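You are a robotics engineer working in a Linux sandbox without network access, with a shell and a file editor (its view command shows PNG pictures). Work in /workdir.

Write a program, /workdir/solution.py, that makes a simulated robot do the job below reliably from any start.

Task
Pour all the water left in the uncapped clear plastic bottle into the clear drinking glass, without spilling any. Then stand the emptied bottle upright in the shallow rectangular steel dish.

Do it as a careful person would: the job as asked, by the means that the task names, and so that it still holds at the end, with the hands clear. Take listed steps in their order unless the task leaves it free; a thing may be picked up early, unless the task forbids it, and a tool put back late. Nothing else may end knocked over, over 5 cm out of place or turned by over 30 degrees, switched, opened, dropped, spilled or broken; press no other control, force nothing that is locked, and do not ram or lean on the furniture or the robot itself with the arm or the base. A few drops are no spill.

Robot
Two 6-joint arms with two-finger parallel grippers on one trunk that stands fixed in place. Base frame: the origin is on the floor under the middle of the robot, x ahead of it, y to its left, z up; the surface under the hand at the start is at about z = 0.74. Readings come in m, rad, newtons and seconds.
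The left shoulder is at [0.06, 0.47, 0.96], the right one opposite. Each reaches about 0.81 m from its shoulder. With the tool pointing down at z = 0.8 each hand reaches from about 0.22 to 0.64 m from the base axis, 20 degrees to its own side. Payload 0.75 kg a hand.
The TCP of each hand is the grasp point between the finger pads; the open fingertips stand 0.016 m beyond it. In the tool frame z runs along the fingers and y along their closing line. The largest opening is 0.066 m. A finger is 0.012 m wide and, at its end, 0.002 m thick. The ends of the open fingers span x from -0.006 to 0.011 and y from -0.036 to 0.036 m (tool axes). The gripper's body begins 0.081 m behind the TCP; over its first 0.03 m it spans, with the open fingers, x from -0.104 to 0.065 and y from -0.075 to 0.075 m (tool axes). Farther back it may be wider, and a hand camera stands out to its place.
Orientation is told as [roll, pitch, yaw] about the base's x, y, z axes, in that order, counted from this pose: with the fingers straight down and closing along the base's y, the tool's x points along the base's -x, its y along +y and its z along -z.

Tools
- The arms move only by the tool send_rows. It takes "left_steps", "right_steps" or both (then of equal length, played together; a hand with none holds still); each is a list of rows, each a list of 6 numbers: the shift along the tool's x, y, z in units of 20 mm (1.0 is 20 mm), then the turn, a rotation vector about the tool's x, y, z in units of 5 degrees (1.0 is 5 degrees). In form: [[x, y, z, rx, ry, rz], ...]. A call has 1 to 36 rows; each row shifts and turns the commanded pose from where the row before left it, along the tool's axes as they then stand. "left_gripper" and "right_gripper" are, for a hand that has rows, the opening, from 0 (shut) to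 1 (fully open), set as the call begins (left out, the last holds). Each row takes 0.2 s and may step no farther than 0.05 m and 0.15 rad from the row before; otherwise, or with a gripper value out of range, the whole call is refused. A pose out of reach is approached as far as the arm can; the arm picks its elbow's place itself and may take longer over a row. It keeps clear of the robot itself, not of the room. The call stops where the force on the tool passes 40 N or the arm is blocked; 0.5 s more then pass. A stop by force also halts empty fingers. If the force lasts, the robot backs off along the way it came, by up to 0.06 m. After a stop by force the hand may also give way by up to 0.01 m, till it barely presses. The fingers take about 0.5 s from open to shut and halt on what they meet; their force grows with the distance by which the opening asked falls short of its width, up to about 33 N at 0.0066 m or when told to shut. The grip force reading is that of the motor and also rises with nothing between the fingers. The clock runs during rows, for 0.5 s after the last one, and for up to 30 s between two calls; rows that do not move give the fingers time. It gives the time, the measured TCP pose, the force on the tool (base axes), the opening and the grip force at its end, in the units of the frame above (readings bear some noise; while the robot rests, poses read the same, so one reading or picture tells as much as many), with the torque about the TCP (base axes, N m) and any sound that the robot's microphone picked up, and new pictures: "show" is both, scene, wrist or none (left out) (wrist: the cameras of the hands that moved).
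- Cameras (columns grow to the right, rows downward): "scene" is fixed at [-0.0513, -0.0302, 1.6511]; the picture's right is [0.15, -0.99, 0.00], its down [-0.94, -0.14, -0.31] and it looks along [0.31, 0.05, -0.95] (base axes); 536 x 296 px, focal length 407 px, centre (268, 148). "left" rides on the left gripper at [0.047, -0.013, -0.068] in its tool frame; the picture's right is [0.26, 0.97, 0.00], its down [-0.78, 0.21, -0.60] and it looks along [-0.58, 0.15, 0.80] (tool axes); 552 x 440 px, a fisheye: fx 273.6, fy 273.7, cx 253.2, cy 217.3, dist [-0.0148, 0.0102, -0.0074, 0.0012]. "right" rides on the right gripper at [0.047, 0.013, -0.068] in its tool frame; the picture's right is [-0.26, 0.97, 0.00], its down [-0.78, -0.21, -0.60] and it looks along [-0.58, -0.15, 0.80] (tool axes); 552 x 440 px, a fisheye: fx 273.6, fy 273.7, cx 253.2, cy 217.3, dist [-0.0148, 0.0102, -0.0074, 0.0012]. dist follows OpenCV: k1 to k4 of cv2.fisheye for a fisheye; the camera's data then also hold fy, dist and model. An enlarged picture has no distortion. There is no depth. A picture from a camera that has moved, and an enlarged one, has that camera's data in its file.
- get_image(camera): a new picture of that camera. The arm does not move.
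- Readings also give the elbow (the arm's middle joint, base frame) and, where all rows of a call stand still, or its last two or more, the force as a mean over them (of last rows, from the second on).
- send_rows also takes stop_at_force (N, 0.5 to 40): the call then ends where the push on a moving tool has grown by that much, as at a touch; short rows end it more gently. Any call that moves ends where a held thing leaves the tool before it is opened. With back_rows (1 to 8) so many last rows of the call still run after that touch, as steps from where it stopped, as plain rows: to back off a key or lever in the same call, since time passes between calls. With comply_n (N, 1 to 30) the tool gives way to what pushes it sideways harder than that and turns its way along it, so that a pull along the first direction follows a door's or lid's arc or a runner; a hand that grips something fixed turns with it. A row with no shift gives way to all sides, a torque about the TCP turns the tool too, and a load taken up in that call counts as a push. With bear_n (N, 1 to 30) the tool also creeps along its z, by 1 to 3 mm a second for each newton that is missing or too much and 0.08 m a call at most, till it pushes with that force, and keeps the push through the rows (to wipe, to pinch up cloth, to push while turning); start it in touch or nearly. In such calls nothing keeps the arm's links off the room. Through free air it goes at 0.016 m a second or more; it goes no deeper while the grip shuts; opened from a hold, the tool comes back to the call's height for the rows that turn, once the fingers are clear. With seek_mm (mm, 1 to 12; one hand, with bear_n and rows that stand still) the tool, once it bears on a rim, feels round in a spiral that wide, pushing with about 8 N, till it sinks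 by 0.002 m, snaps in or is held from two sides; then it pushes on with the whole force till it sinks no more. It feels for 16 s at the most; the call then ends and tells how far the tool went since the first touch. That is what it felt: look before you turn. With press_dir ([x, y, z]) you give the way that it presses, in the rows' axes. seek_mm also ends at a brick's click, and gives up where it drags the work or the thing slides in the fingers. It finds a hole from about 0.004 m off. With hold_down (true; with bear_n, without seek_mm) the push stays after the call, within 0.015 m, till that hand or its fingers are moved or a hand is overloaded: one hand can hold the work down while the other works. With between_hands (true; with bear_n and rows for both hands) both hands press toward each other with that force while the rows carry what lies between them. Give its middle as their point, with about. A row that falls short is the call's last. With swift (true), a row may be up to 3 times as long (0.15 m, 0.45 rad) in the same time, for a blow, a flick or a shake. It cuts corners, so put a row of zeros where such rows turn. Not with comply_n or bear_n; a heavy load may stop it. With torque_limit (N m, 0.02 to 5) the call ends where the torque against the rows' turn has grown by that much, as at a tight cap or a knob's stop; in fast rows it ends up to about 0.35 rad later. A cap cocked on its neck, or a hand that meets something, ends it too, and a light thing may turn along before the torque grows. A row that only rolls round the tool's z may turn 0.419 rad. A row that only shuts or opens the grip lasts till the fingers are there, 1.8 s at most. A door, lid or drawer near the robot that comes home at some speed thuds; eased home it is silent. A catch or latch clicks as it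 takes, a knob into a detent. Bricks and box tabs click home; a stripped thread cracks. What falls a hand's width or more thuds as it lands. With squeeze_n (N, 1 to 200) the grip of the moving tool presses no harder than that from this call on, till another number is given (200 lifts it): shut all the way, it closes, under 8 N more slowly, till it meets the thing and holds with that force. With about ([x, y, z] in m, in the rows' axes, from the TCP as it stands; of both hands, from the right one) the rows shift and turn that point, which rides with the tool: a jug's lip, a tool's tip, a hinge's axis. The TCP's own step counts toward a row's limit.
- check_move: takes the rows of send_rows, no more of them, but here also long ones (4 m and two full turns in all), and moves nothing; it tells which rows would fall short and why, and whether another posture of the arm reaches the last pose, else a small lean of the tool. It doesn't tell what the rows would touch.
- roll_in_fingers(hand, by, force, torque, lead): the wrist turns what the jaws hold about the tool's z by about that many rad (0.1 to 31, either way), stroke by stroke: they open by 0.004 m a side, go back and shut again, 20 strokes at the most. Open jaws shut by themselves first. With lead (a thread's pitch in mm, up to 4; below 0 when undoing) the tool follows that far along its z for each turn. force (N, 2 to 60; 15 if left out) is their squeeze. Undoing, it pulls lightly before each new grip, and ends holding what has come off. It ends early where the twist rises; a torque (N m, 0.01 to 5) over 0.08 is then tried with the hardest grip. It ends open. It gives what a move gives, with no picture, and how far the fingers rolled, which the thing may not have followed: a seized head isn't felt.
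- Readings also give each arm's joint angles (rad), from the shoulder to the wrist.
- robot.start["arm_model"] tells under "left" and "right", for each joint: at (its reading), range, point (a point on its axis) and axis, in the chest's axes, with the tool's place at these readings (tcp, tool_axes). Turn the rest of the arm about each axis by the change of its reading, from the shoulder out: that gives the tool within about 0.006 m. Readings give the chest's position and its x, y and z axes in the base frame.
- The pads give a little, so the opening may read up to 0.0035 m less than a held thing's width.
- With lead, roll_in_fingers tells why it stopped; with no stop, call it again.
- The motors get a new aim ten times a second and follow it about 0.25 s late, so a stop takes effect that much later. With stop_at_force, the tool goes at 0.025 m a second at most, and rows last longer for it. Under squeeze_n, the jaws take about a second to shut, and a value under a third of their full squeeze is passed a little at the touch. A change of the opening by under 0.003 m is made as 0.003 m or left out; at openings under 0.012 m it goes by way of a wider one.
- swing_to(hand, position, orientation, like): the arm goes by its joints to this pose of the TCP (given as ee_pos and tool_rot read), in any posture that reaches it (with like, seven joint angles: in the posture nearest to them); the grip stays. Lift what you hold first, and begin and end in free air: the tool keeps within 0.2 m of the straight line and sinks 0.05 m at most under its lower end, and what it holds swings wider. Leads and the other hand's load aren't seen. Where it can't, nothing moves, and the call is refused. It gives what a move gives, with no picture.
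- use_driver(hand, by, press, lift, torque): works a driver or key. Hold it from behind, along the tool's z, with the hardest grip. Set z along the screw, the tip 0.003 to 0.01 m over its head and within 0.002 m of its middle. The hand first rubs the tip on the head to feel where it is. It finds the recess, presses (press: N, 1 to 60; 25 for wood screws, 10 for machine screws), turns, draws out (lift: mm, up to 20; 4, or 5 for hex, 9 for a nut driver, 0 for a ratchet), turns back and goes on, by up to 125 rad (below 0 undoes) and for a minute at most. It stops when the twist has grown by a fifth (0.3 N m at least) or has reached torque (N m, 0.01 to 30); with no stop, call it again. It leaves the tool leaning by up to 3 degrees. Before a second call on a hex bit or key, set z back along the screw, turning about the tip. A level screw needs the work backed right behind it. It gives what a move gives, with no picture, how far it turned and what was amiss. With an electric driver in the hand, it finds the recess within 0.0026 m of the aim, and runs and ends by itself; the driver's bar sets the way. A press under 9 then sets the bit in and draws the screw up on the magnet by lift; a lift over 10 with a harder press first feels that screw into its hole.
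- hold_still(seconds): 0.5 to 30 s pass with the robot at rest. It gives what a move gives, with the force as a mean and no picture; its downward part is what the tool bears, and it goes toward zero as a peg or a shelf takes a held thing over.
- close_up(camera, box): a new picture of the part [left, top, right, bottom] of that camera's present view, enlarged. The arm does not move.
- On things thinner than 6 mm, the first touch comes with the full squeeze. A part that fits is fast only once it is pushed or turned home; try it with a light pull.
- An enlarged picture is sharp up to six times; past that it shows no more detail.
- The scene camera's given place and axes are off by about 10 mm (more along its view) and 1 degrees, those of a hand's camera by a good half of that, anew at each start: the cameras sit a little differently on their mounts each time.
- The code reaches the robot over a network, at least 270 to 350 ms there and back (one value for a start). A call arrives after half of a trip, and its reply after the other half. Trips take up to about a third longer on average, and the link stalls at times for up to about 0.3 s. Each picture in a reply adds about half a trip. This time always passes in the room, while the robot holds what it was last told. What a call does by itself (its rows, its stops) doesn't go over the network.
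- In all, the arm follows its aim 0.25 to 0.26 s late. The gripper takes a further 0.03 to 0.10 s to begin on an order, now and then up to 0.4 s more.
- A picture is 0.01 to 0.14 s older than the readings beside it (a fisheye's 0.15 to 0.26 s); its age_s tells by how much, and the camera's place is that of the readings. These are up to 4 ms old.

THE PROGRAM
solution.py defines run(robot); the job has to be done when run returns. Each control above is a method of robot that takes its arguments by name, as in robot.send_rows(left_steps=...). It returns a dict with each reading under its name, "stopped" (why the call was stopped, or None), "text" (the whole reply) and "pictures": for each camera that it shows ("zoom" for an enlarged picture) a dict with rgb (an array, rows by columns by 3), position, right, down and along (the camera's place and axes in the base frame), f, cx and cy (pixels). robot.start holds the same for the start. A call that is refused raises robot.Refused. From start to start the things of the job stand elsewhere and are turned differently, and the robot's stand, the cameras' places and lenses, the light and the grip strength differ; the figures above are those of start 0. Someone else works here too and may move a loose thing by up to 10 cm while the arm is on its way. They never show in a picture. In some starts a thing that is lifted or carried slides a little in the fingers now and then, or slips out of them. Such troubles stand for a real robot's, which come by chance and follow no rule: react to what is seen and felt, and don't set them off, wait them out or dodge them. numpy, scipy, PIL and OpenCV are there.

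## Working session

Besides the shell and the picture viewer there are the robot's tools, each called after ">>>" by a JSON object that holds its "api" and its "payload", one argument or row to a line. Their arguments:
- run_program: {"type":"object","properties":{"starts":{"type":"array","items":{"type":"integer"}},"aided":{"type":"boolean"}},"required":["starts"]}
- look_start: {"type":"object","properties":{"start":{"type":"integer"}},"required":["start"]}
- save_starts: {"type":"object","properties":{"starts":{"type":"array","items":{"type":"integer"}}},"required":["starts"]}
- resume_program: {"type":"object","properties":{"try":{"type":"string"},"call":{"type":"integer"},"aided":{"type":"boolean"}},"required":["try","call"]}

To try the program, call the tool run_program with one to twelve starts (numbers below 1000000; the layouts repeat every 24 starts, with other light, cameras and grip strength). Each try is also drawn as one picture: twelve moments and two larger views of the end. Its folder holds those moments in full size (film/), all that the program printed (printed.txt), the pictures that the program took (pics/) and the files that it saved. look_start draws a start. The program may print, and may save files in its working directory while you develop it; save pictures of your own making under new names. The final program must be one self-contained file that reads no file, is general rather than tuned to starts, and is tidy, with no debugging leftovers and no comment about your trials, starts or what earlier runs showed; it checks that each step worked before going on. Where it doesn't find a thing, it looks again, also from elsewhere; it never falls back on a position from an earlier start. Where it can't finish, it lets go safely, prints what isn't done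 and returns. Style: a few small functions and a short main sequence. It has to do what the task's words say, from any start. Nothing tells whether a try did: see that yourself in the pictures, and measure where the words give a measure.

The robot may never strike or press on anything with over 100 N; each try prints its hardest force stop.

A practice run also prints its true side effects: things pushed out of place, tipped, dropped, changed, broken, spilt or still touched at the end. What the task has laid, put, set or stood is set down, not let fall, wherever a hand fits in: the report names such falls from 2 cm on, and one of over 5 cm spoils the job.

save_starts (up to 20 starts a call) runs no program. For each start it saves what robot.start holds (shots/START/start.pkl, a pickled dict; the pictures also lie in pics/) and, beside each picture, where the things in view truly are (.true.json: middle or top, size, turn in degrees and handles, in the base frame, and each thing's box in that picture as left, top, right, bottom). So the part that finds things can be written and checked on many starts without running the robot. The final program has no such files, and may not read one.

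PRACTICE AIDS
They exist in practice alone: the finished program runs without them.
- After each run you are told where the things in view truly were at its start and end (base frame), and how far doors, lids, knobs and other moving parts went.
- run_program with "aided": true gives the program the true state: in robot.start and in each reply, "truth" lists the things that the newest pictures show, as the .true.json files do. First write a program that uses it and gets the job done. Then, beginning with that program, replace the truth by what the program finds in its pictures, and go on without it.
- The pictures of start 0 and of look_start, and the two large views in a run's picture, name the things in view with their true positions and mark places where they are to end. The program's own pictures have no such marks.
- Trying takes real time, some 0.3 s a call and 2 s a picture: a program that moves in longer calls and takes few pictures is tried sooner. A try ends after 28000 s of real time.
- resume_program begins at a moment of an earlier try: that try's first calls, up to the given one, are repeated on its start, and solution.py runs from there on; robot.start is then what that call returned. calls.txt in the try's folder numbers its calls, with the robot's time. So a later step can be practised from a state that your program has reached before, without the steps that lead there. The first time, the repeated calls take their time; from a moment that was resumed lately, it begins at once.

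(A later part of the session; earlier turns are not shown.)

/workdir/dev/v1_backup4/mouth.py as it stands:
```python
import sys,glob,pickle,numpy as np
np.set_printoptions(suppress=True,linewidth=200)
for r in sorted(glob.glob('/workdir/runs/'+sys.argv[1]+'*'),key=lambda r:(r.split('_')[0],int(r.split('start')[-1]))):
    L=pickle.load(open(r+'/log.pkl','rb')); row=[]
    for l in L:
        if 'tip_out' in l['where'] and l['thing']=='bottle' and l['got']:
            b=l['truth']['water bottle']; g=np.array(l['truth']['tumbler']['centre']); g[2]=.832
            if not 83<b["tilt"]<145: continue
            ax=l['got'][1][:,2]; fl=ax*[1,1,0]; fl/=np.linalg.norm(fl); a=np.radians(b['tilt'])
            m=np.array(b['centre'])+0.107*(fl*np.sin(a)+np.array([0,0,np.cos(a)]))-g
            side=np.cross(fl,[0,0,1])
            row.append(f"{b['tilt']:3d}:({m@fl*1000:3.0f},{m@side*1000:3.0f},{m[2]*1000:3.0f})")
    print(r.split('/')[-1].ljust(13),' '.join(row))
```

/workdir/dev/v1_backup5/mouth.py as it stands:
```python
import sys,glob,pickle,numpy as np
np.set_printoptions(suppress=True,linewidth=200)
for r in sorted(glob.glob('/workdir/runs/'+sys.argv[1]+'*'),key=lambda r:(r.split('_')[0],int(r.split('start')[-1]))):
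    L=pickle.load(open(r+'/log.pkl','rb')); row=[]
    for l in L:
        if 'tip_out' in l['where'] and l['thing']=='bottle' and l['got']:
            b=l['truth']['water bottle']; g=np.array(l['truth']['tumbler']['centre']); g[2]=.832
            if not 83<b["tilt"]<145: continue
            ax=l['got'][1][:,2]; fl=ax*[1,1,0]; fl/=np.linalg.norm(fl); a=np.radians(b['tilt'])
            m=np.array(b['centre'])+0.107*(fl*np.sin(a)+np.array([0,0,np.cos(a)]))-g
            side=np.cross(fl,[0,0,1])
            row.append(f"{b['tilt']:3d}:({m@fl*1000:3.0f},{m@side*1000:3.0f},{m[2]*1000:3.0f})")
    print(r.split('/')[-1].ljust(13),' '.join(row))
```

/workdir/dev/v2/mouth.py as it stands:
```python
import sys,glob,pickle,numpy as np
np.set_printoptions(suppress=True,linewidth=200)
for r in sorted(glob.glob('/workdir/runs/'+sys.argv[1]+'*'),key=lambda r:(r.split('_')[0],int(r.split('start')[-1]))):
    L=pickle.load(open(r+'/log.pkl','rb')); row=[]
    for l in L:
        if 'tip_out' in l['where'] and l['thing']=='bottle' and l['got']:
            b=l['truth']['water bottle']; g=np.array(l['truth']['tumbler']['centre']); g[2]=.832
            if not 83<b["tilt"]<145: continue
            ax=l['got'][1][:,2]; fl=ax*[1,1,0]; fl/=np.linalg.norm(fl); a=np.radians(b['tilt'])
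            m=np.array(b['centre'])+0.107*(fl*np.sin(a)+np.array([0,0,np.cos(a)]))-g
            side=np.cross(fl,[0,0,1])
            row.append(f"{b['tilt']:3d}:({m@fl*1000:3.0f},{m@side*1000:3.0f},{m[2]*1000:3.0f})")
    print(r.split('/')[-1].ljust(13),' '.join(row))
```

>>> {"api": "run_program", "payload": {
  "starts": [48121,5024,5029,5033],
  "aided": true
}}

```text
start 48121: the program ran to its end; ended at 505 s after 275 calls; force stops 0; side effects: water bottle tipped; picture: runs/041_start48121/film.png
truly, at the start (base frame, m): water bottle middle [0.285, 0.097, 0.846], turned -37.0 degrees; tumbler middle [0.365, 0.346, 0.786], turned -41.0 degrees; steel parts dish top [0.464, -0.115, 0.742], turned -53.0 degrees; steel parts dish middle [0.464, -0.115, 0.75], turned -53.0 degrees; elevator stick middle [0.632, 0.053, 0.81], turned to 0.0 degrees (shut 0.0, open 26.0); cell checker middle [0.58, -0.11, 0.749], turned -90.0 degrees; throttle stick middle [0.618, 0.147, 0.806], turned to -26.0 degrees (shut -26.0, open 26.0); radio transmitter middle [0.634, 0.1, 0.768], turned -90.0 degrees; aileron gimbal middle [0.632, 0.053, 0.777], turned to 0.0 degrees (shut 0.0, open 26.0)
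truly, at the end (base frame, m): water bottle middle [0.338, 0.249, 0.771], turned -162.0 degrees; tumbler middle [0.365, 0.346, 0.786], turned -41.0 degrees; steel parts dish top [0.464, -0.115, 0.742], turned -53.0 degrees; steel parts dish middle [0.464, -0.115, 0.75], turned -53.0 degrees
truly, parts that move: elevator stick turns from 0 (shut) to 26 (open) degrees: 0 at the start, 0 to 0 on the way, 0 at the end; throttle stick turns from -26 (shut) to 26 (open) degrees: -26 at the start, -26 to -26 on the way, -26 at the end; aileron gimbal turns from 0 (shut) to 26 (open) degrees: 0 at the start, 0 to 0 on the way, 0 at the end; kitchen scale tare button slides from 0 (shut) to 2 (open) mm: -0 at the start, -0 to -0 on the way, -0 at the end; rudder gimbal turns from 0 (shut) to 26 (open) degrees: 0 at the start, 0 to 0 on the way, 0 at the end; steel box latch turns from 0 (shut) to 110 (open) degrees: -0 at the start, -0 to -0 on the way, -0 at the end; steel box lid turns from 0 (shut) to 100 (open) degrees: -0 at the start, -0 to -0 on the way, -0 at the end; transmitter power switch slides from 0 (shut) to 10 (open) mm: 0 at the start, 0 to 0 on the way, 0 at the end
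solution.py:52: RuntimeWarning: invalid value encountered in divide
  return vector / np.linalg.norm(vector, axis=-1, keepdims=True)
Not done: standing the bottle in the dish, because of the bottle, the glass and the dish, only ['dish', 'glass'] could be found.

start 5024: the program ran to its end; ended at 224 s after 127 calls; force stops 0; side effects: none; picture: runs/041_start5024/film.png
truly, at the start (base frame, m): water bottle middle [0.251, -0.052, 0.846], turned 120.0 degrees; tumbler middle [0.376, 0.183, 0.786], turned 127.0 degrees; steel parts dish top [0.423, -0.14, 0.742], turned -79.0 degrees; throttle stick middle [0.568, 0.147, 0.806], turned to -26.0 degrees (shut -26.0, open 26.0); elevator stick middle [0.582, 0.053, 0.81], turned to 0.0 degrees (shut 0.0, open 26.0); steel parts dish middle [0.423, -0.14, 0.75], turned -79.0 degrees; radio transmitter middle [0.584, 0.1, 0.768], turned -90.0 degrees; rudder gimbal middle [0.582, 0.147, 0.777], turned to 0.0 degrees (shut 0.0, open 26.0); kitchen scale tare button middle [0.479, 0.285, 0.759], slid to -0.0 (shut 0.0, open 0.002); aileron gimbal middle [0.582, 0.053, 0.777], turned to 0.0 degrees (shut 0.0, open 26.0); cell checker middle [0.53, -0.11, 0.749], turned -90.0 degrees; three-cell battery pack middle [0.528, -0.346, 0.754], turned -76.0 degrees; kitchen scale middle [0.565, 0.34, 0.749], turned -90.0 degrees; checker lead middle [0.599, -0.15, 0.743]; steel box latch middle [0.695, 0.23, 0.817], turned to -0.0 degrees (shut 0.0, open 110.0); lid middle [0.35, 0.45, 0.746], turned -90.0 degrees
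truly, at the end (base frame, m): water bottle middle [0.422, -0.141, 0.849], turned 171.0 degrees; tumbler middle [0.376, 0.183, 0.786], turned 127.0 degrees; steel parts dish top [0.423, -0.14, 0.742], turned -79.0 degrees; steel parts dish middle [0.423, -0.14, 0.75], turned -79.0 degrees; checker step key middle [0.512, -0.138, 0.759], slid to -0.0 (shut 0.0, open 0.002); elevator stick middle [0.582, 0.053, 0.81], turned to 0.0 degrees (shut 0.0, open 26.0); cell checker middle [0.53, -0.11, 0.749], turned -90.0 degrees; aileron gimbal middle [0.582, 0.053, 0.777], turned to 0.0 degrees (shut 0.0, open 26.0); three-cell battery pack middle [0.528, -0.346, 0.754], turned -76.0 degrees; throttle stick middle [0.568, 0.147, 0.806], turned to -26.0 degrees (shut -26.0, open 26.0); checker lead middle [0.599, -0.15, 0.743]; radio transmitter middle [0.584, 0.1, 0.768], turned -90.0 degrees; four-cell battery pack middle [0.6, -0.331, 0.754], turned -99.0 degrees; rudder gimbal middle [0.582, 0.147, 0.777], turned to 0.0 degrees (shut 0.0, open 26.0); checker plug middle [0.629, -0.206, 0.745], turned 175.0 degrees; three-cell battery pack middle [0.67, -0.311, 0.754], turned -86.0 degrees
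truly, parts that move: throttle stick turns from -26 (shut) to 26 (open) degrees: -26 at the start, -26 to -26 on the way, -26 at the end; elevator stick turns from 0 (shut) to 26 (open) degrees: 0 at the start, 0 to 0 on the way, 0 at the end; rudder gimbal turns from 0 (shut) to 26 (open) degrees: 0 at the start, 0 to 0 on the way, 0 at the end; kitchen scale tare button slides from 0 (shut) to 2 (open) mm: -0 at the start, -0 to -0 on the way, -0 at the end; aileron gimbal turns from 0 (shut) to 26 (open) degrees: 0 at the start, 0 to 0 on the way, 0 at the end; steel box latch turns from 0 (shut) to 110 (open) degrees: -0 at the start, -0 to -0 on the way, -0 at the end; servo horn turns from -70 (shut) to 70 (open) degrees: 22 at the start, 22 to 22 on the way, 22 at the end; steel box lid turns from 0 (shut) to 100 (open) degrees: -0 at the start, -0 to -0 on the way, -0 at the end

start 5029: the program ran to its end; ended at 317 s after 180 calls; force stops 0; side effects: none; picture: runs/041_start5029/film.png
truly, at the start (base frame, m): water bottle middle [0.405, 0.047, 0.846], turned 19.0 degrees; tumbler middle [0.265, 0.296, 0.786], turned -165.0 degrees; steel parts dish top [0.366, -0.239, 0.742], turned 12.0 degrees; kitchen scale tare button middle [0.479, 0.285, 0.759], slid to -0.0 (shut 0.0, open 0.002); throttle stick middle [0.568, 0.147, 0.806], turned to -26.0 degrees (shut -26.0, open 26.0); transmitter power switch middle [0.542, 0.105, 0.79], slid to 0.0 (shut 0.0, open 0.01); rudder gimbal middle [0.582, 0.147, 0.777], turned to 0.0 degrees (shut 0.0, open 26.0); elevator stick middle [0.582, 0.053, 0.81], turned to 0.0 degrees (shut 0.0, open 26.0); radio transmitter middle [0.584, 0.1, 0.768], turned -90.0 degrees; steel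 parts dish middle [0.366, -0.239, 0.75], turned 12.0 degrees; aileron gimbal middle [0.582, 0.053, 0.777], turned to 0.0 degrees (shut 0.0, open 26.0); kitchen scale middle [0.565, 0.34, 0.749], turned -90.0 degrees; lid middle [0.35, 0.45, 0.746], turned -90.0 degrees; steel box latch middle [0.695, 0.23, 0.817], turned to -0.0 degrees (shut 0.0, open 110.0); cell checker middle [0.53, -0.11, 0.749], turned -90.0 degrees
truly, at the end (base frame, m): water bottle middle [0.367, -0.233, 0.849], turned 26.0 degrees; tumbler middle [0.265, 0.296, 0.786], turned -165.0 degrees; steel parts dish top [0.367, -0.239, 0.742], turned 12.0 degrees; steel parts dish middle [0.367, -0.239, 0.75], turned 12.0 degrees; three-cell battery pack middle [0.528, -0.346, 0.754], turned -76.0 degrees; checker step key middle [0.512, -0.138, 0.759], slid to -0.0 (shut 0.0, open 0.002); elevator stick middle [0.582, 0.053, 0.81], turned to 0.0 degrees (shut 0.0, open 26.0); transmitter power switch middle [0.542, 0.105, 0.79], slid to 0.0 (shut 0.0, open 0.01); four-cell battery pack middle [0.6, -0.331, 0.754], turned -99.0 degrees; cell checker middle [0.53, -0.11, 0.749], turned -90.0 degrees; throttle stick middle [0.568, 0.147, 0.806], turned to -26.0 degrees (shut -26.0, open 26.0); aileron gimbal middle [0.582, 0.053, 0.777], turned to 0.0 degrees (shut 0.0, open 26.0); motor hold switch middle [0.628, 0.034, 0.804], turned to 18.0 degrees (shut -18.0, open 18.0); radio transmitter middle [0.584, 0.1, 0.768], turned -90.0 degrees; checker lead middle [0.599, -0.15, 0.743]; rudder gimbal middle [0.582, 0.147, 0.777], turned to 0.0 degrees (shut 0.0, open 26.0)
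truly, parts that move: kitchen scale tare button slides from 0 (shut) to 2 (open) mm: -0 at the start, -0 to -0 on the way, -0 at the end; throttle stick turns from -26 (shut) to 26 (open) degrees: -26 at the start, -26 to -26 on the way, -26 at the end; transmitter power switch slides from 0 (shut) to 10 (open) mm: 0 at the start, 0 to 0 on the way, 0 at the end; rudder gimbal turns from 0 (shut) to 26 (open) degrees: 0 at the start, 0 to 0 on the way, 0 at the end; elevator stick turns from 0 (shut) to 26 (open) degrees: 0 at the start, 0 to 0 on the way, 0 at the end; aileron gimbal turns from 0 (shut) to 26 (open) degrees: 0 at the start, 0 to 0 on the way, 0 at the end; steel box latch turns from 0 (shut) to 110 (open) degrees: -0 at the start, -0 to -0 on the way, -0 at the end; motor hold switch turns from -18 (shut) to 18 (open) degrees: 18 at the start, 18 to 18 on the way, 18 at the end

start 5033: the program ran to its end; ended at 312 s after 167 calls; force stops 0; side effects: none; picture: runs/041_start5033/film.png
truly, at the start (base frame, m): water bottle middle [0.256, 0.033, 0.846], turned -161.0 degrees; tumbler middle [0.333, 0.296, 0.786], turned 27.0 degrees; steel parts dish top [0.305, -0.235, 0.742], turned -104.0 degrees; kitchen scale tare button middle [0.479, 0.285, 0.759], slid to -0.0 (shut 0.0, open 0.002); throttle stick middle [0.568, 0.147, 0.806], turned to -26.0 degrees (shut -26.0, open 26.0); lid middle [0.35, 0.45, 0.746], turned -90.0 degrees; rudder gimbal middle [0.582, 0.147, 0.777], turned to 0.0 degrees (shut 0.0, open 26.0); radio transmitter middle [0.584, 0.1, 0.768], turned -90.0 degrees; steel parts dish middle [0.305, -0.235, 0.75], turned -104.0 degrees; kitchen scale middle [0.565, 0.34, 0.749], turned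 -90.0 degrees; elevator stick middle [0.582, 0.053, 0.81], turned to 0.0 degrees (shut 0.0, open 26.0); aileron gimbal middle [0.582, 0.053, 0.777], turned to 0.0 degrees (shut 0.0, open 26.0); checker step key middle [0.512, -0.138, 0.759], slid to -0.0 (shut 0.0, open 0.002); steel box latch middle [0.695, 0.23, 0.817], turned to -0.0 degrees (shut 0.0, open 110.0); cell checker middle [0.53, -0.11, 0.749], turned -90.0 degrees
truly, at the end (base frame, m): water bottle middle [0.311, -0.235, 0.849], turned 177.0 degrees; tumbler middle [0.333, 0.296, 0.786], turned 27.0 degrees; steel parts dish top [0.306, -0.235, 0.742], turned -104.0 degrees; steel parts dish middle [0.306, -0.235, 0.75], turned -104.0 degrees; three-cell battery pack middle [0.528, -0.346, 0.754], turned -76.0 degrees; checker step key middle [0.512, -0.138, 0.759], slid to -0.0 (shut 0.0, open 0.002); elevator stick middle [0.582, 0.053, 0.81], turned to 0.0 degrees (shut 0.0, open 26.0); transmitter power switch middle [0.542, 0.105, 0.79], slid to 0.0 (shut 0.0, open 0.01); cell checker middle [0.53, -0.11, 0.749], turned -90.0 degrees; four-cell battery pack middle [0.6, -0.331, 0.754], turned -99.0 degrees
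truly, parts that move: kitchen scale tare button slides from 0 (shut) to 2 (open) mm: -0 at the start, -0 to -0 on the way, -0 at the end; throttle stick turns from -26 (shut) to 26 (open) degrees: -26 at the start, -26 to -26 on the way, -26 at the end; rudder gimbal turns from 0 (shut) to 26 (open) degrees: 0 at the start, 0 to 0 on the way, 0 at the end; elevator stick turns from 0 (shut) to 26 (open) degrees: 0 at the start, 0 to 0 on the way, 0 at the end; aileron gimbal turns from 0 (shut) to 26 (open) degrees: 0 at the start, 0 to 0 on the way, 0 at the end; checker step key slides from 0 (shut) to 2 (open) mm: -0 at the start, -0 to -0 on the way, -0 at the end; steel box latch turns from 0 (shut) to 110 (open) degrees: -0 at the start, -0 to -0 on the way, -0 at the end; transmitter power switch slides from 0 (shut) to 10 (open) mm: 0 at the start, 0 to 0 on the way, 0 at the end
```

```bash
cd /workdir/dev/v2; python rep.py 041; python mouth.py 041; for d in /workdir/runs/041*; do grep "stand_in_dish/put_back" $d/out.txt | grep -v "park\|swing\|let_go " | sed 's/stand_in_dish\/put_back\///; s/   */ /g' | cut -c1-110 | grep -v "touch_down"; echo; done
```

```text
041_start5024 end [-1. -1. 99.] 0 min [0.55, 0.71, 0.66] n 7 6 3 
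      73.1 l clasp 43; 81.3 hang 116 t0 lift
041_start5029 end [ 0.  6. 99.] 0 min [0.52, 0.7, 0.68] n 7 6 3 
      76.6 l clasp 41; 83.0 l clasp 57; 84.8 hang 99 t2 lift; !!spot 30 stand_in_dish/pick_up/note_glass left glass None None off None; 246.8 r clasp 37; 255.1 r clasp 55; 256.9 hang 110 t1 lift
041_start5033 end [ 5.  0. 99.] 0 min [0.5, 0.73, 0.69] n 7 6 2 
      80.0 l clasp 30; 87.2 l clasp 55; 89.1 hang 114 t0 lift; !!spot 30 stand_in_dish/pick_up/note_glass left glass None None off None; 249.0 r clasp 40; 255.5 r clasp 57; 257.4 hang 104 t1 lift
041_start48121 end [-126.  364.   21.] 90 min [0.58, 0.62, 0.66] n 50 6 0 is=-1, keepdims=True)
Not done: standing the bottle in the dish, because of the bottle, the glass and the dish, only ['dish', 'glass'] could be found.
      66.6 l clasp 39; 73.0 l clasp 59; 74.9 hang 119 t0 lift; 86.2 hang 126 t1 carry; 165.9 hang 134 t4 carry; !!spot 29 stand_in_dish/pick_up/note_glass left glass None None off None; 227.4 r clasp 0; !!spot 34 stand_in_dish/pick_up/find left bottle None None off None [0.2; !!spot 35 stand_in_dish/pick_up/find left bottle None None off None [0.1; !!spot 36 stand_in_dish/pick_up/find left bottle None None off None [0.2; !!spot 37 stand_in_dish/pick_up/find left bottle None None off None [0.1; !!spot 38 stand_in_dish/pick_up/find left bottle None None off None [0.2; !!spot 39 stand_in_dish/pick_up/find left bottle None None off None [0.1; !!spot 40 stand_in_dish/pick_up/find left bottle None None off None [0.2; !!spot 41 stand_in_dish/pick_up/find left bottle None None off None [0.2; !!spot 42 stand_in_dish/pick_up/find left bottle None None off None [0.2; MOVED bottle [0.285, 0.097, 0.846]>[0.338, 0.249, 0.771]
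041_start5024  88:(-21, -3, 75) 119:(-17, -2, 61) 133:(-11, -6, 56)
041_start5029  86:(-23, -2, 73) 119:(-19,  4, 51) 132:(-12, -1, 51)
041_start5033  88:(-19,  4, 76) 120:(-16,  8, 52) 135:(-14, -4, 50)
041_start48121  87:(-25, -3, 73) 118:(-15,-10, 59) 134:(-12, -7, 59)
 165.9 l carry [0.273 0.097 0.88 ] w 0.0588 [0.278, 0.092, 0.855] 4 0.746 
 167.9 l straighten [0.275 0.096 0.879] w 0.0588 [0.283, 0.096, 0.854] 9 0.743 
 spot 26 straighten/straighten/measure right bottle [0.278 0.055 0.844] [-0.063 -0.096 0.993] off [-0.005 -0.0
 174.8 l straighten/straighten [0.275 0.096 0.879] w 0.0588 [0.281, 0.093, 0.854] 1 0.747 
 spot 27 straighten/straighten/measure right bottle [0.275 0.054 0.84 ] [-0.029 0.043 0.999] off [-0.004 -0.03
 183.2 l let_go/fingers [0.276 0.095 0.864] w 0.066 [0.281, 0.093, 0.846] 0 0.74 


 176.9 l carry [0.417 0.043 0.879] w 0.0566 [0.408, 0.048, 0.888] 1 0.781 
 178.9 l straighten [0.415 0.045 0.871] w 0.0566 [0.402, 0.048, 0.878] 14 0.765 
 180.1 l straighten [0.416 0.042 0.879] w 0.0566 [0.403, 0.046, 0.886] 13 0.774 
 spot 27 straighten/straighten/measure right bottle [0.4 0.065 0.876] [ 0.088 -0.162 0.983] off [-0.005 0.022 
 186.8 l straighten/straighten [0.417 0.043 0.88 ] w 0.0566 [0.409, 0.048, 0.888] 4 0.779 
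 spot 28 straighten/straighten/measure right bottle [0.403 0.054 0.89 ] [-0.015 -0.066 0.998] off [-0.005 0.00
 201.2 l let_go/fingers [0.419 0.042 0.835] w 0.0659 [0.414, 0.051, 0.847] 0 0.74 

 182.4 l carry [0.249 0.021 0.878] w 0.0543 [0.256, 0.034, 0.871] 0 0.764 
 184.5 l straighten [0.249 0.021 0.877] w 0.0543 [0.254, 0.032, 0.867] 13 0.754 
 spot 27 straighten/straighten/measure right bottle [0.269 0.022 0.859] [0.095 0.23 0.969] off [ 0.013 -0.012 
 191.9 l straighten/straighten [0.249 0.022 0.875] w 0.0543 [0.255, 0.035, 0.868] 0 0.761 
 spot 28 straighten/straighten/measure right bottle [0.268 0.023 0.858] [-0.005 0.041 0.999] off [ 0.013 -0.01
 202.8 l let_go/fingers [0.247 0.02 0.85 ] w 0.0659 [0.254, 0.033, 0.846] 0 0.74 
```

```bash
cd /workdir; ls runs/041_start48121; cat runs/041_start48121/out.txt | tail -60; ls dev/v2; wc -l dev/v2/*.py
```

```text
calls.pkl
calls.txt
film
film.png
log.pkl
out.txt
pics
printed.txt
solution.py
 361.9 r survey/park/swing                      [ 0.537 -0.421  1.202] w 0.0654  [0.338, 0.249, 0.771] 90 0.731 
 364.8 l survey/watch/swing                     [0.28  0.584 1.091] w 0.066  [0.338, 0.249, 0.771] 90 0.731 
   spot 59 survey left bottle None None off None [0.28 0.19 0.2  0.23 0.27] 2.4s
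 369.6 l survey/watch/swing                     [0.279 0.423 1.092] w 0.066  [0.338, 0.249, 0.771] 90 0.731 
   spot 60 survey left bottle None None off None [0.21 0.21 0.21 0.22] 2.1s
 373.9 l survey/watch/swing                     [0.279 0.263 1.089] w 0.066  [0.338, 0.249, 0.771] 90 0.731 
   spot 61 survey left bottle None None off None [0.2  0.19 0.2  0.18] 1.7s
 378.3 l survey/park/swing                      [0.537 0.423 1.204] w 0.066  [0.338, 0.249, 0.771] 90 0.731 
 381.2 r survey/watch/swing                     [ 0.28  -0.582  1.089] w 0.0654  [0.338, 0.249, 0.771] 90 0.731 
   spot 62 survey right bottle None None off None [0.18 0.2  0.21 0.2 ] 1.8s
 384.9 r survey/watch/swing                     [ 0.28  -0.423  1.091] w 0.0654  [0.338, 0.249, 0.771] 90 0.731 
   spot 63 survey right bottle None None off None [0.19 0.17 0.21 0.14] 2.0s
 389.2 r survey/watch/swing                     [ 0.279 -0.263  1.089] w 0.0654  [0.338, 0.249, 0.771] 90 0.731 
   spot 64 survey right bottle None None off None [0.22 0.18 0.25 0.18 0.27] 2.5s
 394.7 r survey/park/swing                      [ 0.538 -0.421  1.201] w 0.0654  [0.338, 0.249, 0.771] 90 0.731 
 397.5 l survey/watch/swing                     [0.36  0.535 1.102] w 0.066  [0.338, 0.249, 0.771] 90 0.731 
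   spot 65 survey left bottle None None off None [0.31 0.3  0.24 0.22 0.28 0.27] 2.7s
   spot 66 survey left glass [0.379 0.354 0.83 ] [-0.04   0.027  0.999] off [ 0.014  0.008 -0.002] [0.84 0.82 0.28 0.35 0.75] 1.5s
   spot 67 survey left dish None None off None [0.38 0.34 0.27 0.35 0.3  0.29] 2.5s
 409.1 l survey/watch/swing                     [0.362 0.377 1.099] w 0.066  [0.338, 0.249, 0.771] 90 0.731 
   spot 68 survey left bottle None None off None [0.21 0.2  0.19 0.2 ] 2.1s
   spot 69 survey left dish None None off None [0.29 0.27 0.26 0.23] 1.9s
 415.6 l survey/watch/swing                     [0.359 0.218 1.101] w 0.066  [0.338, 0.249, 0.771] 90 0.731 
   spot 70 survey left bottle None None off None [0.19 0.2  0.19 0.19] 1.9s
   spot 71 survey left dish [ 0.481 -0.118  0.753] [-0.032  0.015  0.999] off [ 0.017 -0.003  0.011] [0.7  0.35 0.68 0.21 0.66] 2.2s
 423.1 l survey/park/swing                      [0.537 0.421 1.2  ] w 0.066  [0.338, 0.249, 0.771] 90 0.731 
 425.8 r survey/watch/swing                     [ 0.36  -0.535  1.102] w 0.0654  [0.338, 0.249, 0.771] 90 0.731 
   spot 72 survey right bottle None None off None [0.19 0.18 0.18 0.13] 2.1s
 429.9 r survey/watch/swing                     [ 0.362 -0.377  1.099] w 0.0654  [0.338, 0.249, 0.771] 90 0.731 
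   spot 73 survey right bottle None None off None [0.18 0.18 0.19 0.17] 2.0s
 433.9 r survey/watch/swing                     [ 0.361 -0.218  1.099] w 0.0654  [0.338, 0.249, 0.771] 90 0.731 
   spot 74 survey right bottle None None off None [0.19 0.19 0.23 0.21] 2.0s
 438.4 r survey/park/swing                      [ 0.537 -0.421  1.2  ] w 0.0654  [0.338, 0.249, 0.771] 90 0.731 
 440.9 l survey/watch/swing                     [0.38  0.522 1.103] w 0.066  [0.338, 0.249, 0.771] 90 0.731 
   spot 75 survey left bottle None None off None [0.3  0.25 0.23 0.19 0.28 0.24] 2.7s
 446.4 l survey/watch/swing                     [0.38  0.366 1.102] w 0.066  [0.338, 0.249, 0.771] 90 0.731 
   spot 76 survey left bottle None None off None [0.23 0.2  0.22 0.21] 2.2s
 450.7 l survey/watch/swing                     [0.378 0.202 1.1  ] w 0.066  [0.338, 0.249, 0.771] 90 0.731 
   spot 77 survey left bottle None None off None [0.17 0.16 0.19 0.17] 2.0s
 454.9 l survey/park/swing                      [0.538 0.421 1.202] w 0.066  [0.338, 0.249, 0.771] 90 0.731 
 457.4 r survey/watch/swing                     [ 0.378 -0.521  1.099] w 0.0654  [0.338, 0.249, 0.771] 90 0.731 
   spot 78 survey right bottle None None off None [0.32 0.31 0.31 0.32 0.3  0.3 ] 2.8s
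 463.1 r survey/watch/swing                     [ 0.382 -0.362  1.105] w 0.0654  [0.338, 0.249, 0.771] 90 0.731 
   spot 79 survey right bottle None None off None [0.28 0.24 0.26 0.23 0.29 0.23] 2.9s
 468.9 r survey/watch/swing                     [ 0.378 -0.201  1.098] w 0.0654  [0.338, 0.249, 0.771] 90 0.731 
   spot 80 survey right bottle None None off None [0.32 0.24 0.26 0.28 0.29 0.29] 2.6s
 474.5 r survey/park/swing                      [ 0.538 -0.422  1.202] w 0.0654  [0.338, 0.249, 0.771] 90 0.731 
 477.5 l survey/watch/swing                     [0.28  0.584 1.091] w 0.066  [0.338, 0.249, 0.771] 90 0.731 
   spot 81 survey left bottle None None off None [0.28 0.21 0.19 0.19 0.28] 2.4s
 482.2 l survey/watch/swing                     [0.279 0.423 1.092] w 0.066  [0.338, 0.249, 0.771] 90 0.731 
   spot 82 survey left bottle None None off None [0.22 0.21 0.22 0.2 ] 2.0s
 486.5 l survey/watch/swing                     [0.279 0.264 1.089] w 0.066  [0.338, 0.249, 0.771] 90 0.731 
   spot 83 survey left bottle None None off None [0.2  0.19 0.2  0.19] 1.8s
 490.9 l survey/park/swing                      [0.537 0.422 1.203] w 0.066  [0.338, 0.249, 0.771] 90 0.731 
 493.8 r survey/watch/swing                     [ 0.279 -0.583  1.089] w 0.0654  [0.338, 0.249, 0.771] 90 0.731 
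   spot 84 survey right bottle None None off None [0.17 0.2  0.19 0.15] 1.8s
 497.6 r survey/watch/swing                     [ 0.281 -0.424  1.091] w 0.0654  [0.338, 0.249, 0.771] 90 0.731 
   spot 85 survey right bottle None None off None [0.2  0.19 0.2  0.21] 2.2s
 502.0 r survey/watch/swing                     [ 0.279 -0.263  1.088] w 0.0654  [0.338, 0.249, 0.771] 90 0.731 
   spot 86 survey right bottle None None off None [0.22 0.19 0.25 0.19 0.26] 2.2s
a_base.py
b_arm.py
build.sh
c_vision.py
d_steps.py
e1.py
e2.py
e3.py
e4.py
e5.py
e6.py
e7.py
e8.py
ed.py
ends.py
ev.py
ev1.py
ev2.py
ev3.py
ev4.py
ev5.py
final.py
lifts.py
low.py
low2.py
map.py
map2.py
mouth.py
outl.py
plan4.py
plan7.py
refit.py
refit2.py
rep.py
show.py
slides.py
stages.py
t1.py
t2.py
t3.py
t4.py
t5.py
t6.py
t7.py
t8.py
vis.py
wet.py
z_fake.py
z_harness.py
   117 dev/v2/a_base.py
   178 dev/v2/b_arm.py
   188 dev/v2/c_vision.py
   433 dev/v2/d_steps.py
    80 dev/v2/e1.py
    13 dev/v2/e2.py
     3 dev/v2/e3.py
     5 dev/v2/e4.py
    52 dev/v2/e5.py
    51 dev/v2/e6.py
    48 dev/v2/e7.py
    13 dev/v2/e8.py
     9 dev/v2/ed.py
    16 dev/v2/ends.py
    54 dev/v2/ev.py
    10 dev/v2/ev1.py
    18 dev/v2/ev2.py
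    10 dev/v2/ev3.py
     8 dev/v2/ev4.py
    26 dev/v2/ev5.py
   916 dev/v2/final.py
    14 dev/v2/lifts.py
     9 dev/v2/low.py
    11 dev/v2/low2.py
    20 dev/v2/map.py
    20 dev/v2/map2.py
    13 dev/v2/mouth.py
    17 dev/v2/outl.py
    20 dev/v2/plan4.py
    18 dev/v2/plan7.py
    21 dev/v2/refit.py
    10 dev/v2/refit2.py
    33 dev/v2/rep.py
    14 dev/v2/show.py
    14 dev/v2/slides.py
    12 dev/v2/stages.py
    12 dev/v2/t1.py
    11 dev/v2/t2.py
    22 dev/v2/t3.py
    11 dev/v2/t4.py
    11 dev/v2/t5.py
    10 dev/v2/t6.py
    16 dev/v2/t7.py
    15 dev/v2/t8.py
    19 dev/v2/vis.py
    13 dev/v2/wet.py
    21 dev/v2/z_fake.py
    75 dev/v2/z_harness.py
  2730 total
```

```bash
cd /workdir/dev/v2; cat a_base.py b_arm.py
```

```text
"""Pour the bottle's water into the glass, then stand the bottle in the dish.

One hand holds the bottle's body from the side and pours by rolling the wrist.
The other hand is the eye: its camera measures the bottle against the glass or
the dish, which cancels the errors of the arms' readings.
"""
from collections import namedtuple
from contextlib import suppress
from itertools import product

import cv2
import numpy as np
from scipy.spatial.transform import Rotation

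UP = np.array([0.0, 0.0, 1.0])
FINGERS_DOWN = np.diag([-1.0, 1.0, -1.0])
TABLE = 0.74
STAND_EDGE = 0.19       # the robot's own stand ends before this x
STAND_TOP = 0.83
ALOFT = 1.08            # height at which an empty hand is clear of all things

GRIP = 0.115            # heights above the bottle's foot: of the grip on its straight body,
ENTRY = 0.174           # of where the open fingers pass round its taper,
MOUTH = 0.213           # and of its mouth
TAPER = (0.021, 0.055), (0.205, 0.145)      # finger openings on the taper, and their heights
LIFT = 0.04             # height of the carried bottle's foot over the table,
HIGH = 0.16             # and the same near the glass

SLANT = np.radians(20)  # dip of the fingers that keeps the gripper's body off the table's things
SKEW = np.radians(20)   # yaw of the pouring axis that keeps that dip while the bottle tilts
FLOW_TILT = 92          # degrees of tilt about which the water begins to run,
EMPTY_TILT = 129        # and by which the bottle has drained
POUR_STAGES = (68, 4), (78, 1.5), (87, 1), (118, 1.5), (134, 1.5)     # tilt, and degrees a row

CORNERS = np.array([[x, side * y, z] for side in (-1, 1) for x, y, z in     # of the gripper's body
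                    ([-0.1, 0.02, -0.1], [0.02, 0.075, -0.095], [0.065, 0.035, -0.07])])
LEVEL_POSTURE = np.array([0.9, 0.3, 2.1, 0.0, -0.8, 0.0])
LOOK_POSTURE = np.array([0.9, 0.2, 1.3, 0.0, 1.2, 0.0])
PARK_POSTURE = np.array([0.1, -0.2, 1.7, 0.0, 0.5, 0.0])

Pose = namedtuple("Pose", "p R")
Pick = namedtuple("Pick", "p R bottle view")    # the hand's pose, and what the eye saw from where


class Failed(Exception):
    """A step could not be done."""


# ---------------------------------------------------------------- geometry

def unit(vector):
    return vector / np.linalg.norm(vector, axis=-1, keepdims=True)


def turn(vector):
    """Rotation matrix of a rotation vector."""
    return cv2.Rodrigues(np.asarray(vector, float))[0]


def turn_of(matrix):
    return Rotation.from_matrix(matrix).as_rotvec()


def turn_between(a, b):
    """The least rotation that takes the unit vector a to b."""
    return turn(np.cross(a, b) / np.sinc(np.arccos(np.clip(a @ b, -1, 1)) / np.pi))


def tilt_of(axis):
    """Degrees between the axis and the vertical."""
    return np.degrees(np.arccos(np.clip(axis[2], -1, 1)))


def at_height(point, z):
    return np.array([point[0], point[1], z])


def apart(a, b):
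    """Distance between two places, seen from above."""
    return np.linalg.norm((a - b)[:2])


def line(start, end, step):
    """Poses on the straight way from start to end, at most step (m) apart."""
    shift, twist = end.p - start.p, turn_of(end.R @ start.R.T)
    count = int(max(np.linalg.norm(shift), 0.25 * np.linalg.norm(twist)) / step) + 1
    return [Pose(start.p + shift * k, turn(twist * k) @ start.R)
            for k in np.linspace(0, 1, count + 1)[1:]]


def level(heading):
    """Tool axes that hold the bottle upright, with the camera underneath."""
    return turn(UP * heading) @ turn([0, np.pi / 2 + SLANT, 0])


def levelled(R):
    """The level tool axes with the same heading as R."""
    return level(np.arctan2(R[1, 2], R[0, 2]))


def camera_axes(picture):
    return np.column_stack([picture[key] for key in ("right", "down", "along")])


def project(picture, points):
    """Pixels of base-frame points, as complex numbers column + i * row."""
    local = (points - picture["position"]) @ camera_axes(picture)
    across = local[..., 0] + 1j * local[..., 1]
    if "dist" in picture:
        angle = np.arctan2(abs(across), local[..., 2])
        bend = np.polyval([*picture["dist"][::-1], 1.0], angle ** 2)
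        across *= angle * bend / (abs(across) + 1e-9)
    else:
        across /= np.maximum(local[..., 2], 1e-3)
    return picture["f"] * across + complex(picture["cx"], picture["cy"])


# ---------------------------------------------------------------- the arms

class Arm:
    """One arm, moved along joint paths with its friction lag made up for."""

    def __init__(self, robot, side):
        self.robot, self.side = robot, side
        self.inward = -1 if side == "left" else 1
        model, chest = robot.start["arm_model"][side], robot.start["chest position"]
        moving = np.ptp(model["range"], axis=1) > 0
        self.zero, self.limits, self.axes, self.points = (
            np.array(model[key])[moving] for key in ("at", "range", "axis", "point"))
        self.points += chest
        self.limits += [0.02, -0.02]
        self.tool = Pose(np.add(model["tcp"], chest),
                         turn(turn_of(np.transpose(model["tool_axes"]))))
        self.moving = moving
        self.lag = np.zeros((2, 6))
        self.rising = np.zeros(6, int)
        self.read(robot.start)
        self.sent = Pose(self.p, self.R)
        self.picked_at = None
        picture = robot.start["pictures"][side]
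        self.mount = Pose(self.R.T @ (picture["position"] - self.p),
                          turn(turn_of(self.R.T @ camera_axes(picture))))

    def read(self, reply):
        self.p = np.array(reply[self.side + "_ee_pos"])
        angles = reply[self.side + "_tool_rot"]
        self.R = Rotation.from_euler("xyz", angles).as_matrix() @ FINGERS_DOWN
        self.q = np.array(reply[self.side + "_joint angles"])[self.moving]
        self.width = reply[self.side + "_width"]

    def forward(self, q):
        """The tool's pose at the joint angles q, and each joint's point and axis."""
        R, shift, joints = np.eye(3), np.zeros(3), []
        for angle, point, axis in zip(q - self.zero, self.points, self.axes):
            joints.append((R @ point + shift, R @ axis))
            step = turn(unit(axis) * angle)
            shift, R = shift + R @ (point - step @ point), R @ step
        return Pose(R @ self.tool.p + shift, R @ self.tool.R), np.array(joints)

    def solve(self, pose, q):
        """Joint angles near q that come closest to the pose, and by how much (m) they miss it."""
        limits = self.limits.copy()
        limits[4, int(q[4] < 0)] = np.copysign(0.12, q[4])      # the wrist must not straighten
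        for _ in range(40):
            now, joints = self.forward(q)
            miss = np.r_[pose.p - now.p, 0.1 * turn_of(pose.R @ now.R.T)]
            if np.linalg.norm(miss) < 1e-4:
                break
            points, axes = joints[:, 0], joints[:, 1]
            J = np.hstack([np.cross(axes, now.p - points), 0.1 * axes])
            for _ in range(2):      # once more, without the joints that are at their stops
                step = J @ np.linalg.solve(J.T @ J + 1e-5 * np.eye(6), miss)
                J[np.clip(q + step, *limits.T) == q] = 0
            q = np.clip(q + step / max(1, abs(step).max() / 0.4), *limits.T)
        return q, np.linalg.norm(miss)

    def joints_for(self, pose, q):
        """Joint angles for the pose; at the edge of its reach, the tool may lean a little."""
        q, miss = self.solve(pose, q)
        if miss > 0.03:
            raise Failed(f"the {self.side} arm can't reach a place that it needs")
        return q

    def ease(self, poses, q):
        """How far (rad) the poses keep from joint limits, singularities and the stand."""
        least = 0.4
        for pose in poses:
            q, miss = self.solve(pose, q)
            if miss > 0.001:
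                return min(least, -0.1) - 10 * miss
            wrist = self.forward(q)[1][4, 0]
            x, _, z = (pose.p + CORNERS @ pose.R.T).T
            least = min(least, 2 * abs(q - self.limits.T).min() + 0.04, abs(q[4]),
                        5 * (np.linalg.norm((wrist - self.points[0])[:2]) - 0.17),
                        5 * np.maximum(x - STAND_EDGE + 0.04, z - STAND_TOP - 0.01).min())
        return least

    def swing(self, q):
        """Go to the joint angles q through free air; by way of parking if the wrist bends over."""
        if q[4] * self.q[4] < 0 and q is not PARK_POSTURE:
            self.park()
        like = np.zeros(len(self.moving))
        like[self.moving] = q
        rising = (q > self.q).astype(int)
        pose = self.forward(q + self.lag[rising, range(6)])[0]
        angles = Rotation.from_matrix(pose.R @ FINGERS_DOWN).as_euler("xyz")
        self.read(self.robot.swing_to(hand=self.side, position=pose.p.tolist(),
                                      orientation=angles.tolist(), like=like.tolist()))
        self.sent, self.rising = pose, rising
        self.learn_lag()

    def park(self):
        if abs(self.q - PARK_POSTURE).max() > 0.1:
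            with suppress(self.robot.Refused):
                self.swing(PARK_POSTURE)

    def learn_lag(self):
        sent, miss = self.solve(self.sent, self.q)
        reached, _ = self.solve(Pose(self.p, self.R), self.q)
        if miss < 0.001 and abs(self.q[4]) > 0.2:
            self.lag[self.rising, range(6)] = np.clip(sent - reached, -0.06, 0.06)

    def send(self, poses, **options):
        """Command the poses, one a row. False if the robot stopped on the way."""
        rows = []
        for pose in poses:
            row = np.r_[self.sent.R.T @ (pose.p - self.sent.p) / 0.02,
                        turn_of(self.sent.R.T @ pose.R) / np.radians(5)]
            parts = int(max(np.linalg.norm(row[:3]) / 2.4, np.linalg.norm(row[3:]) / 1.6)) + 1
            for k in range(parts):
                back = turn(-row[3:] * np.radians(5) * k / parts)
                rows.append((np.r_[back @ row[:3], row[3:]] / parts).tolist())
            self.sent = pose
        for first in range(0, len(rows), 36):
            steps = {self.side + "_steps": rows[first:first + 36]}
            reply = self.robot.send_rows(**steps, **options)
            self.read(reply)
            if reply["stopped"]:
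                self.sent = Pose(self.p, self.R)
                if "left the tool" not in reply["stopped"]:
                    raise Failed(f"the {self.side} arm was stopped: {reply['stopped']}")
                return False
        return True

    def lead(self, poses):
        """The poses to command: each joint is led by its lag in the way that it turns."""
        last = q = self.joints_for(Pose(self.p, self.R), self.q)
        for pose in poses + poses[-1:]:
            q = self.joints_for(pose, q)
            moved = abs(q - last) > 0.004
            self.rising = np.where(moved, q > last, self.rising)
            last = np.where(moved, q, last)
            yield self.forward(q + self.lag[self.rising, range(6)])[0]

    def follow(self, poses):
        """Pass through the poses and make sure of the last. False if the load slips on the way."""
        for path in (poses, poses[-1:]):
            if not self.send(list(self.lead(path))):
                return False
            self.learn_lag()
            miss = np.linalg.norm(self.p - poses[-1].p)
            if miss < 0.006:
                break
        if miss > 0.025:
            raise Failed(f"the {self.side} arm did not get where it was sent")
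        return True

    def move(self, p, R, step=0.02):
        """Go straight to a pose, by at most step (m) a row."""
        return self.follow(line(Pose(self.p, self.R), Pose(p, R), step))

    def fingers(self, opening):
        self.send(list(self.lead([Pose(self.p, self.R)] * 3)), **{self.side + "_gripper": opening})

    def aim(self, point, bearing, elevation, distance):
        """The tool pose that shows the point in the part of the picture the fingers leave free."""
        sight = turn(UP * bearing) @ [np.cos(elevation), 0.0, -np.sin(elevation)]
        right = unit(np.cross(UP, sight))
        view = np.column_stack([right, np.cross(sight, right), sight])
        R = view @ turn([-np.radians(27), 0, 0]) @ self.mount.R.T
        return Pose(point - distance * sight - R @ self.mount.p, R)

    def zoom(self, points):
        """An enlarged picture of what lies round the points."""
        lens, axes = self.robot.start["pictures"][self.side], self.R @ self.mount.R
        pixels = project({**lens, "position": self.p + self.R @ self.mount.p,
                          **dict(zip(("right", "down", "along"), axes.T))}, points)
        corners = np.column_stack([pixels.real, pixels.imag])
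        size = np.array(lens["rgb"].shape[1::-1])
        low = np.clip(corners.min(axis=0) - 12, 0, size - 41)
        high = np.clip(corners.max(axis=0) + 12, low + 40, size - 1)
        box = [int(value) for value in (*low, *high)]
        return self.robot.close_up(camera=self.side, box=box)["pictures"]["zoom"]
```

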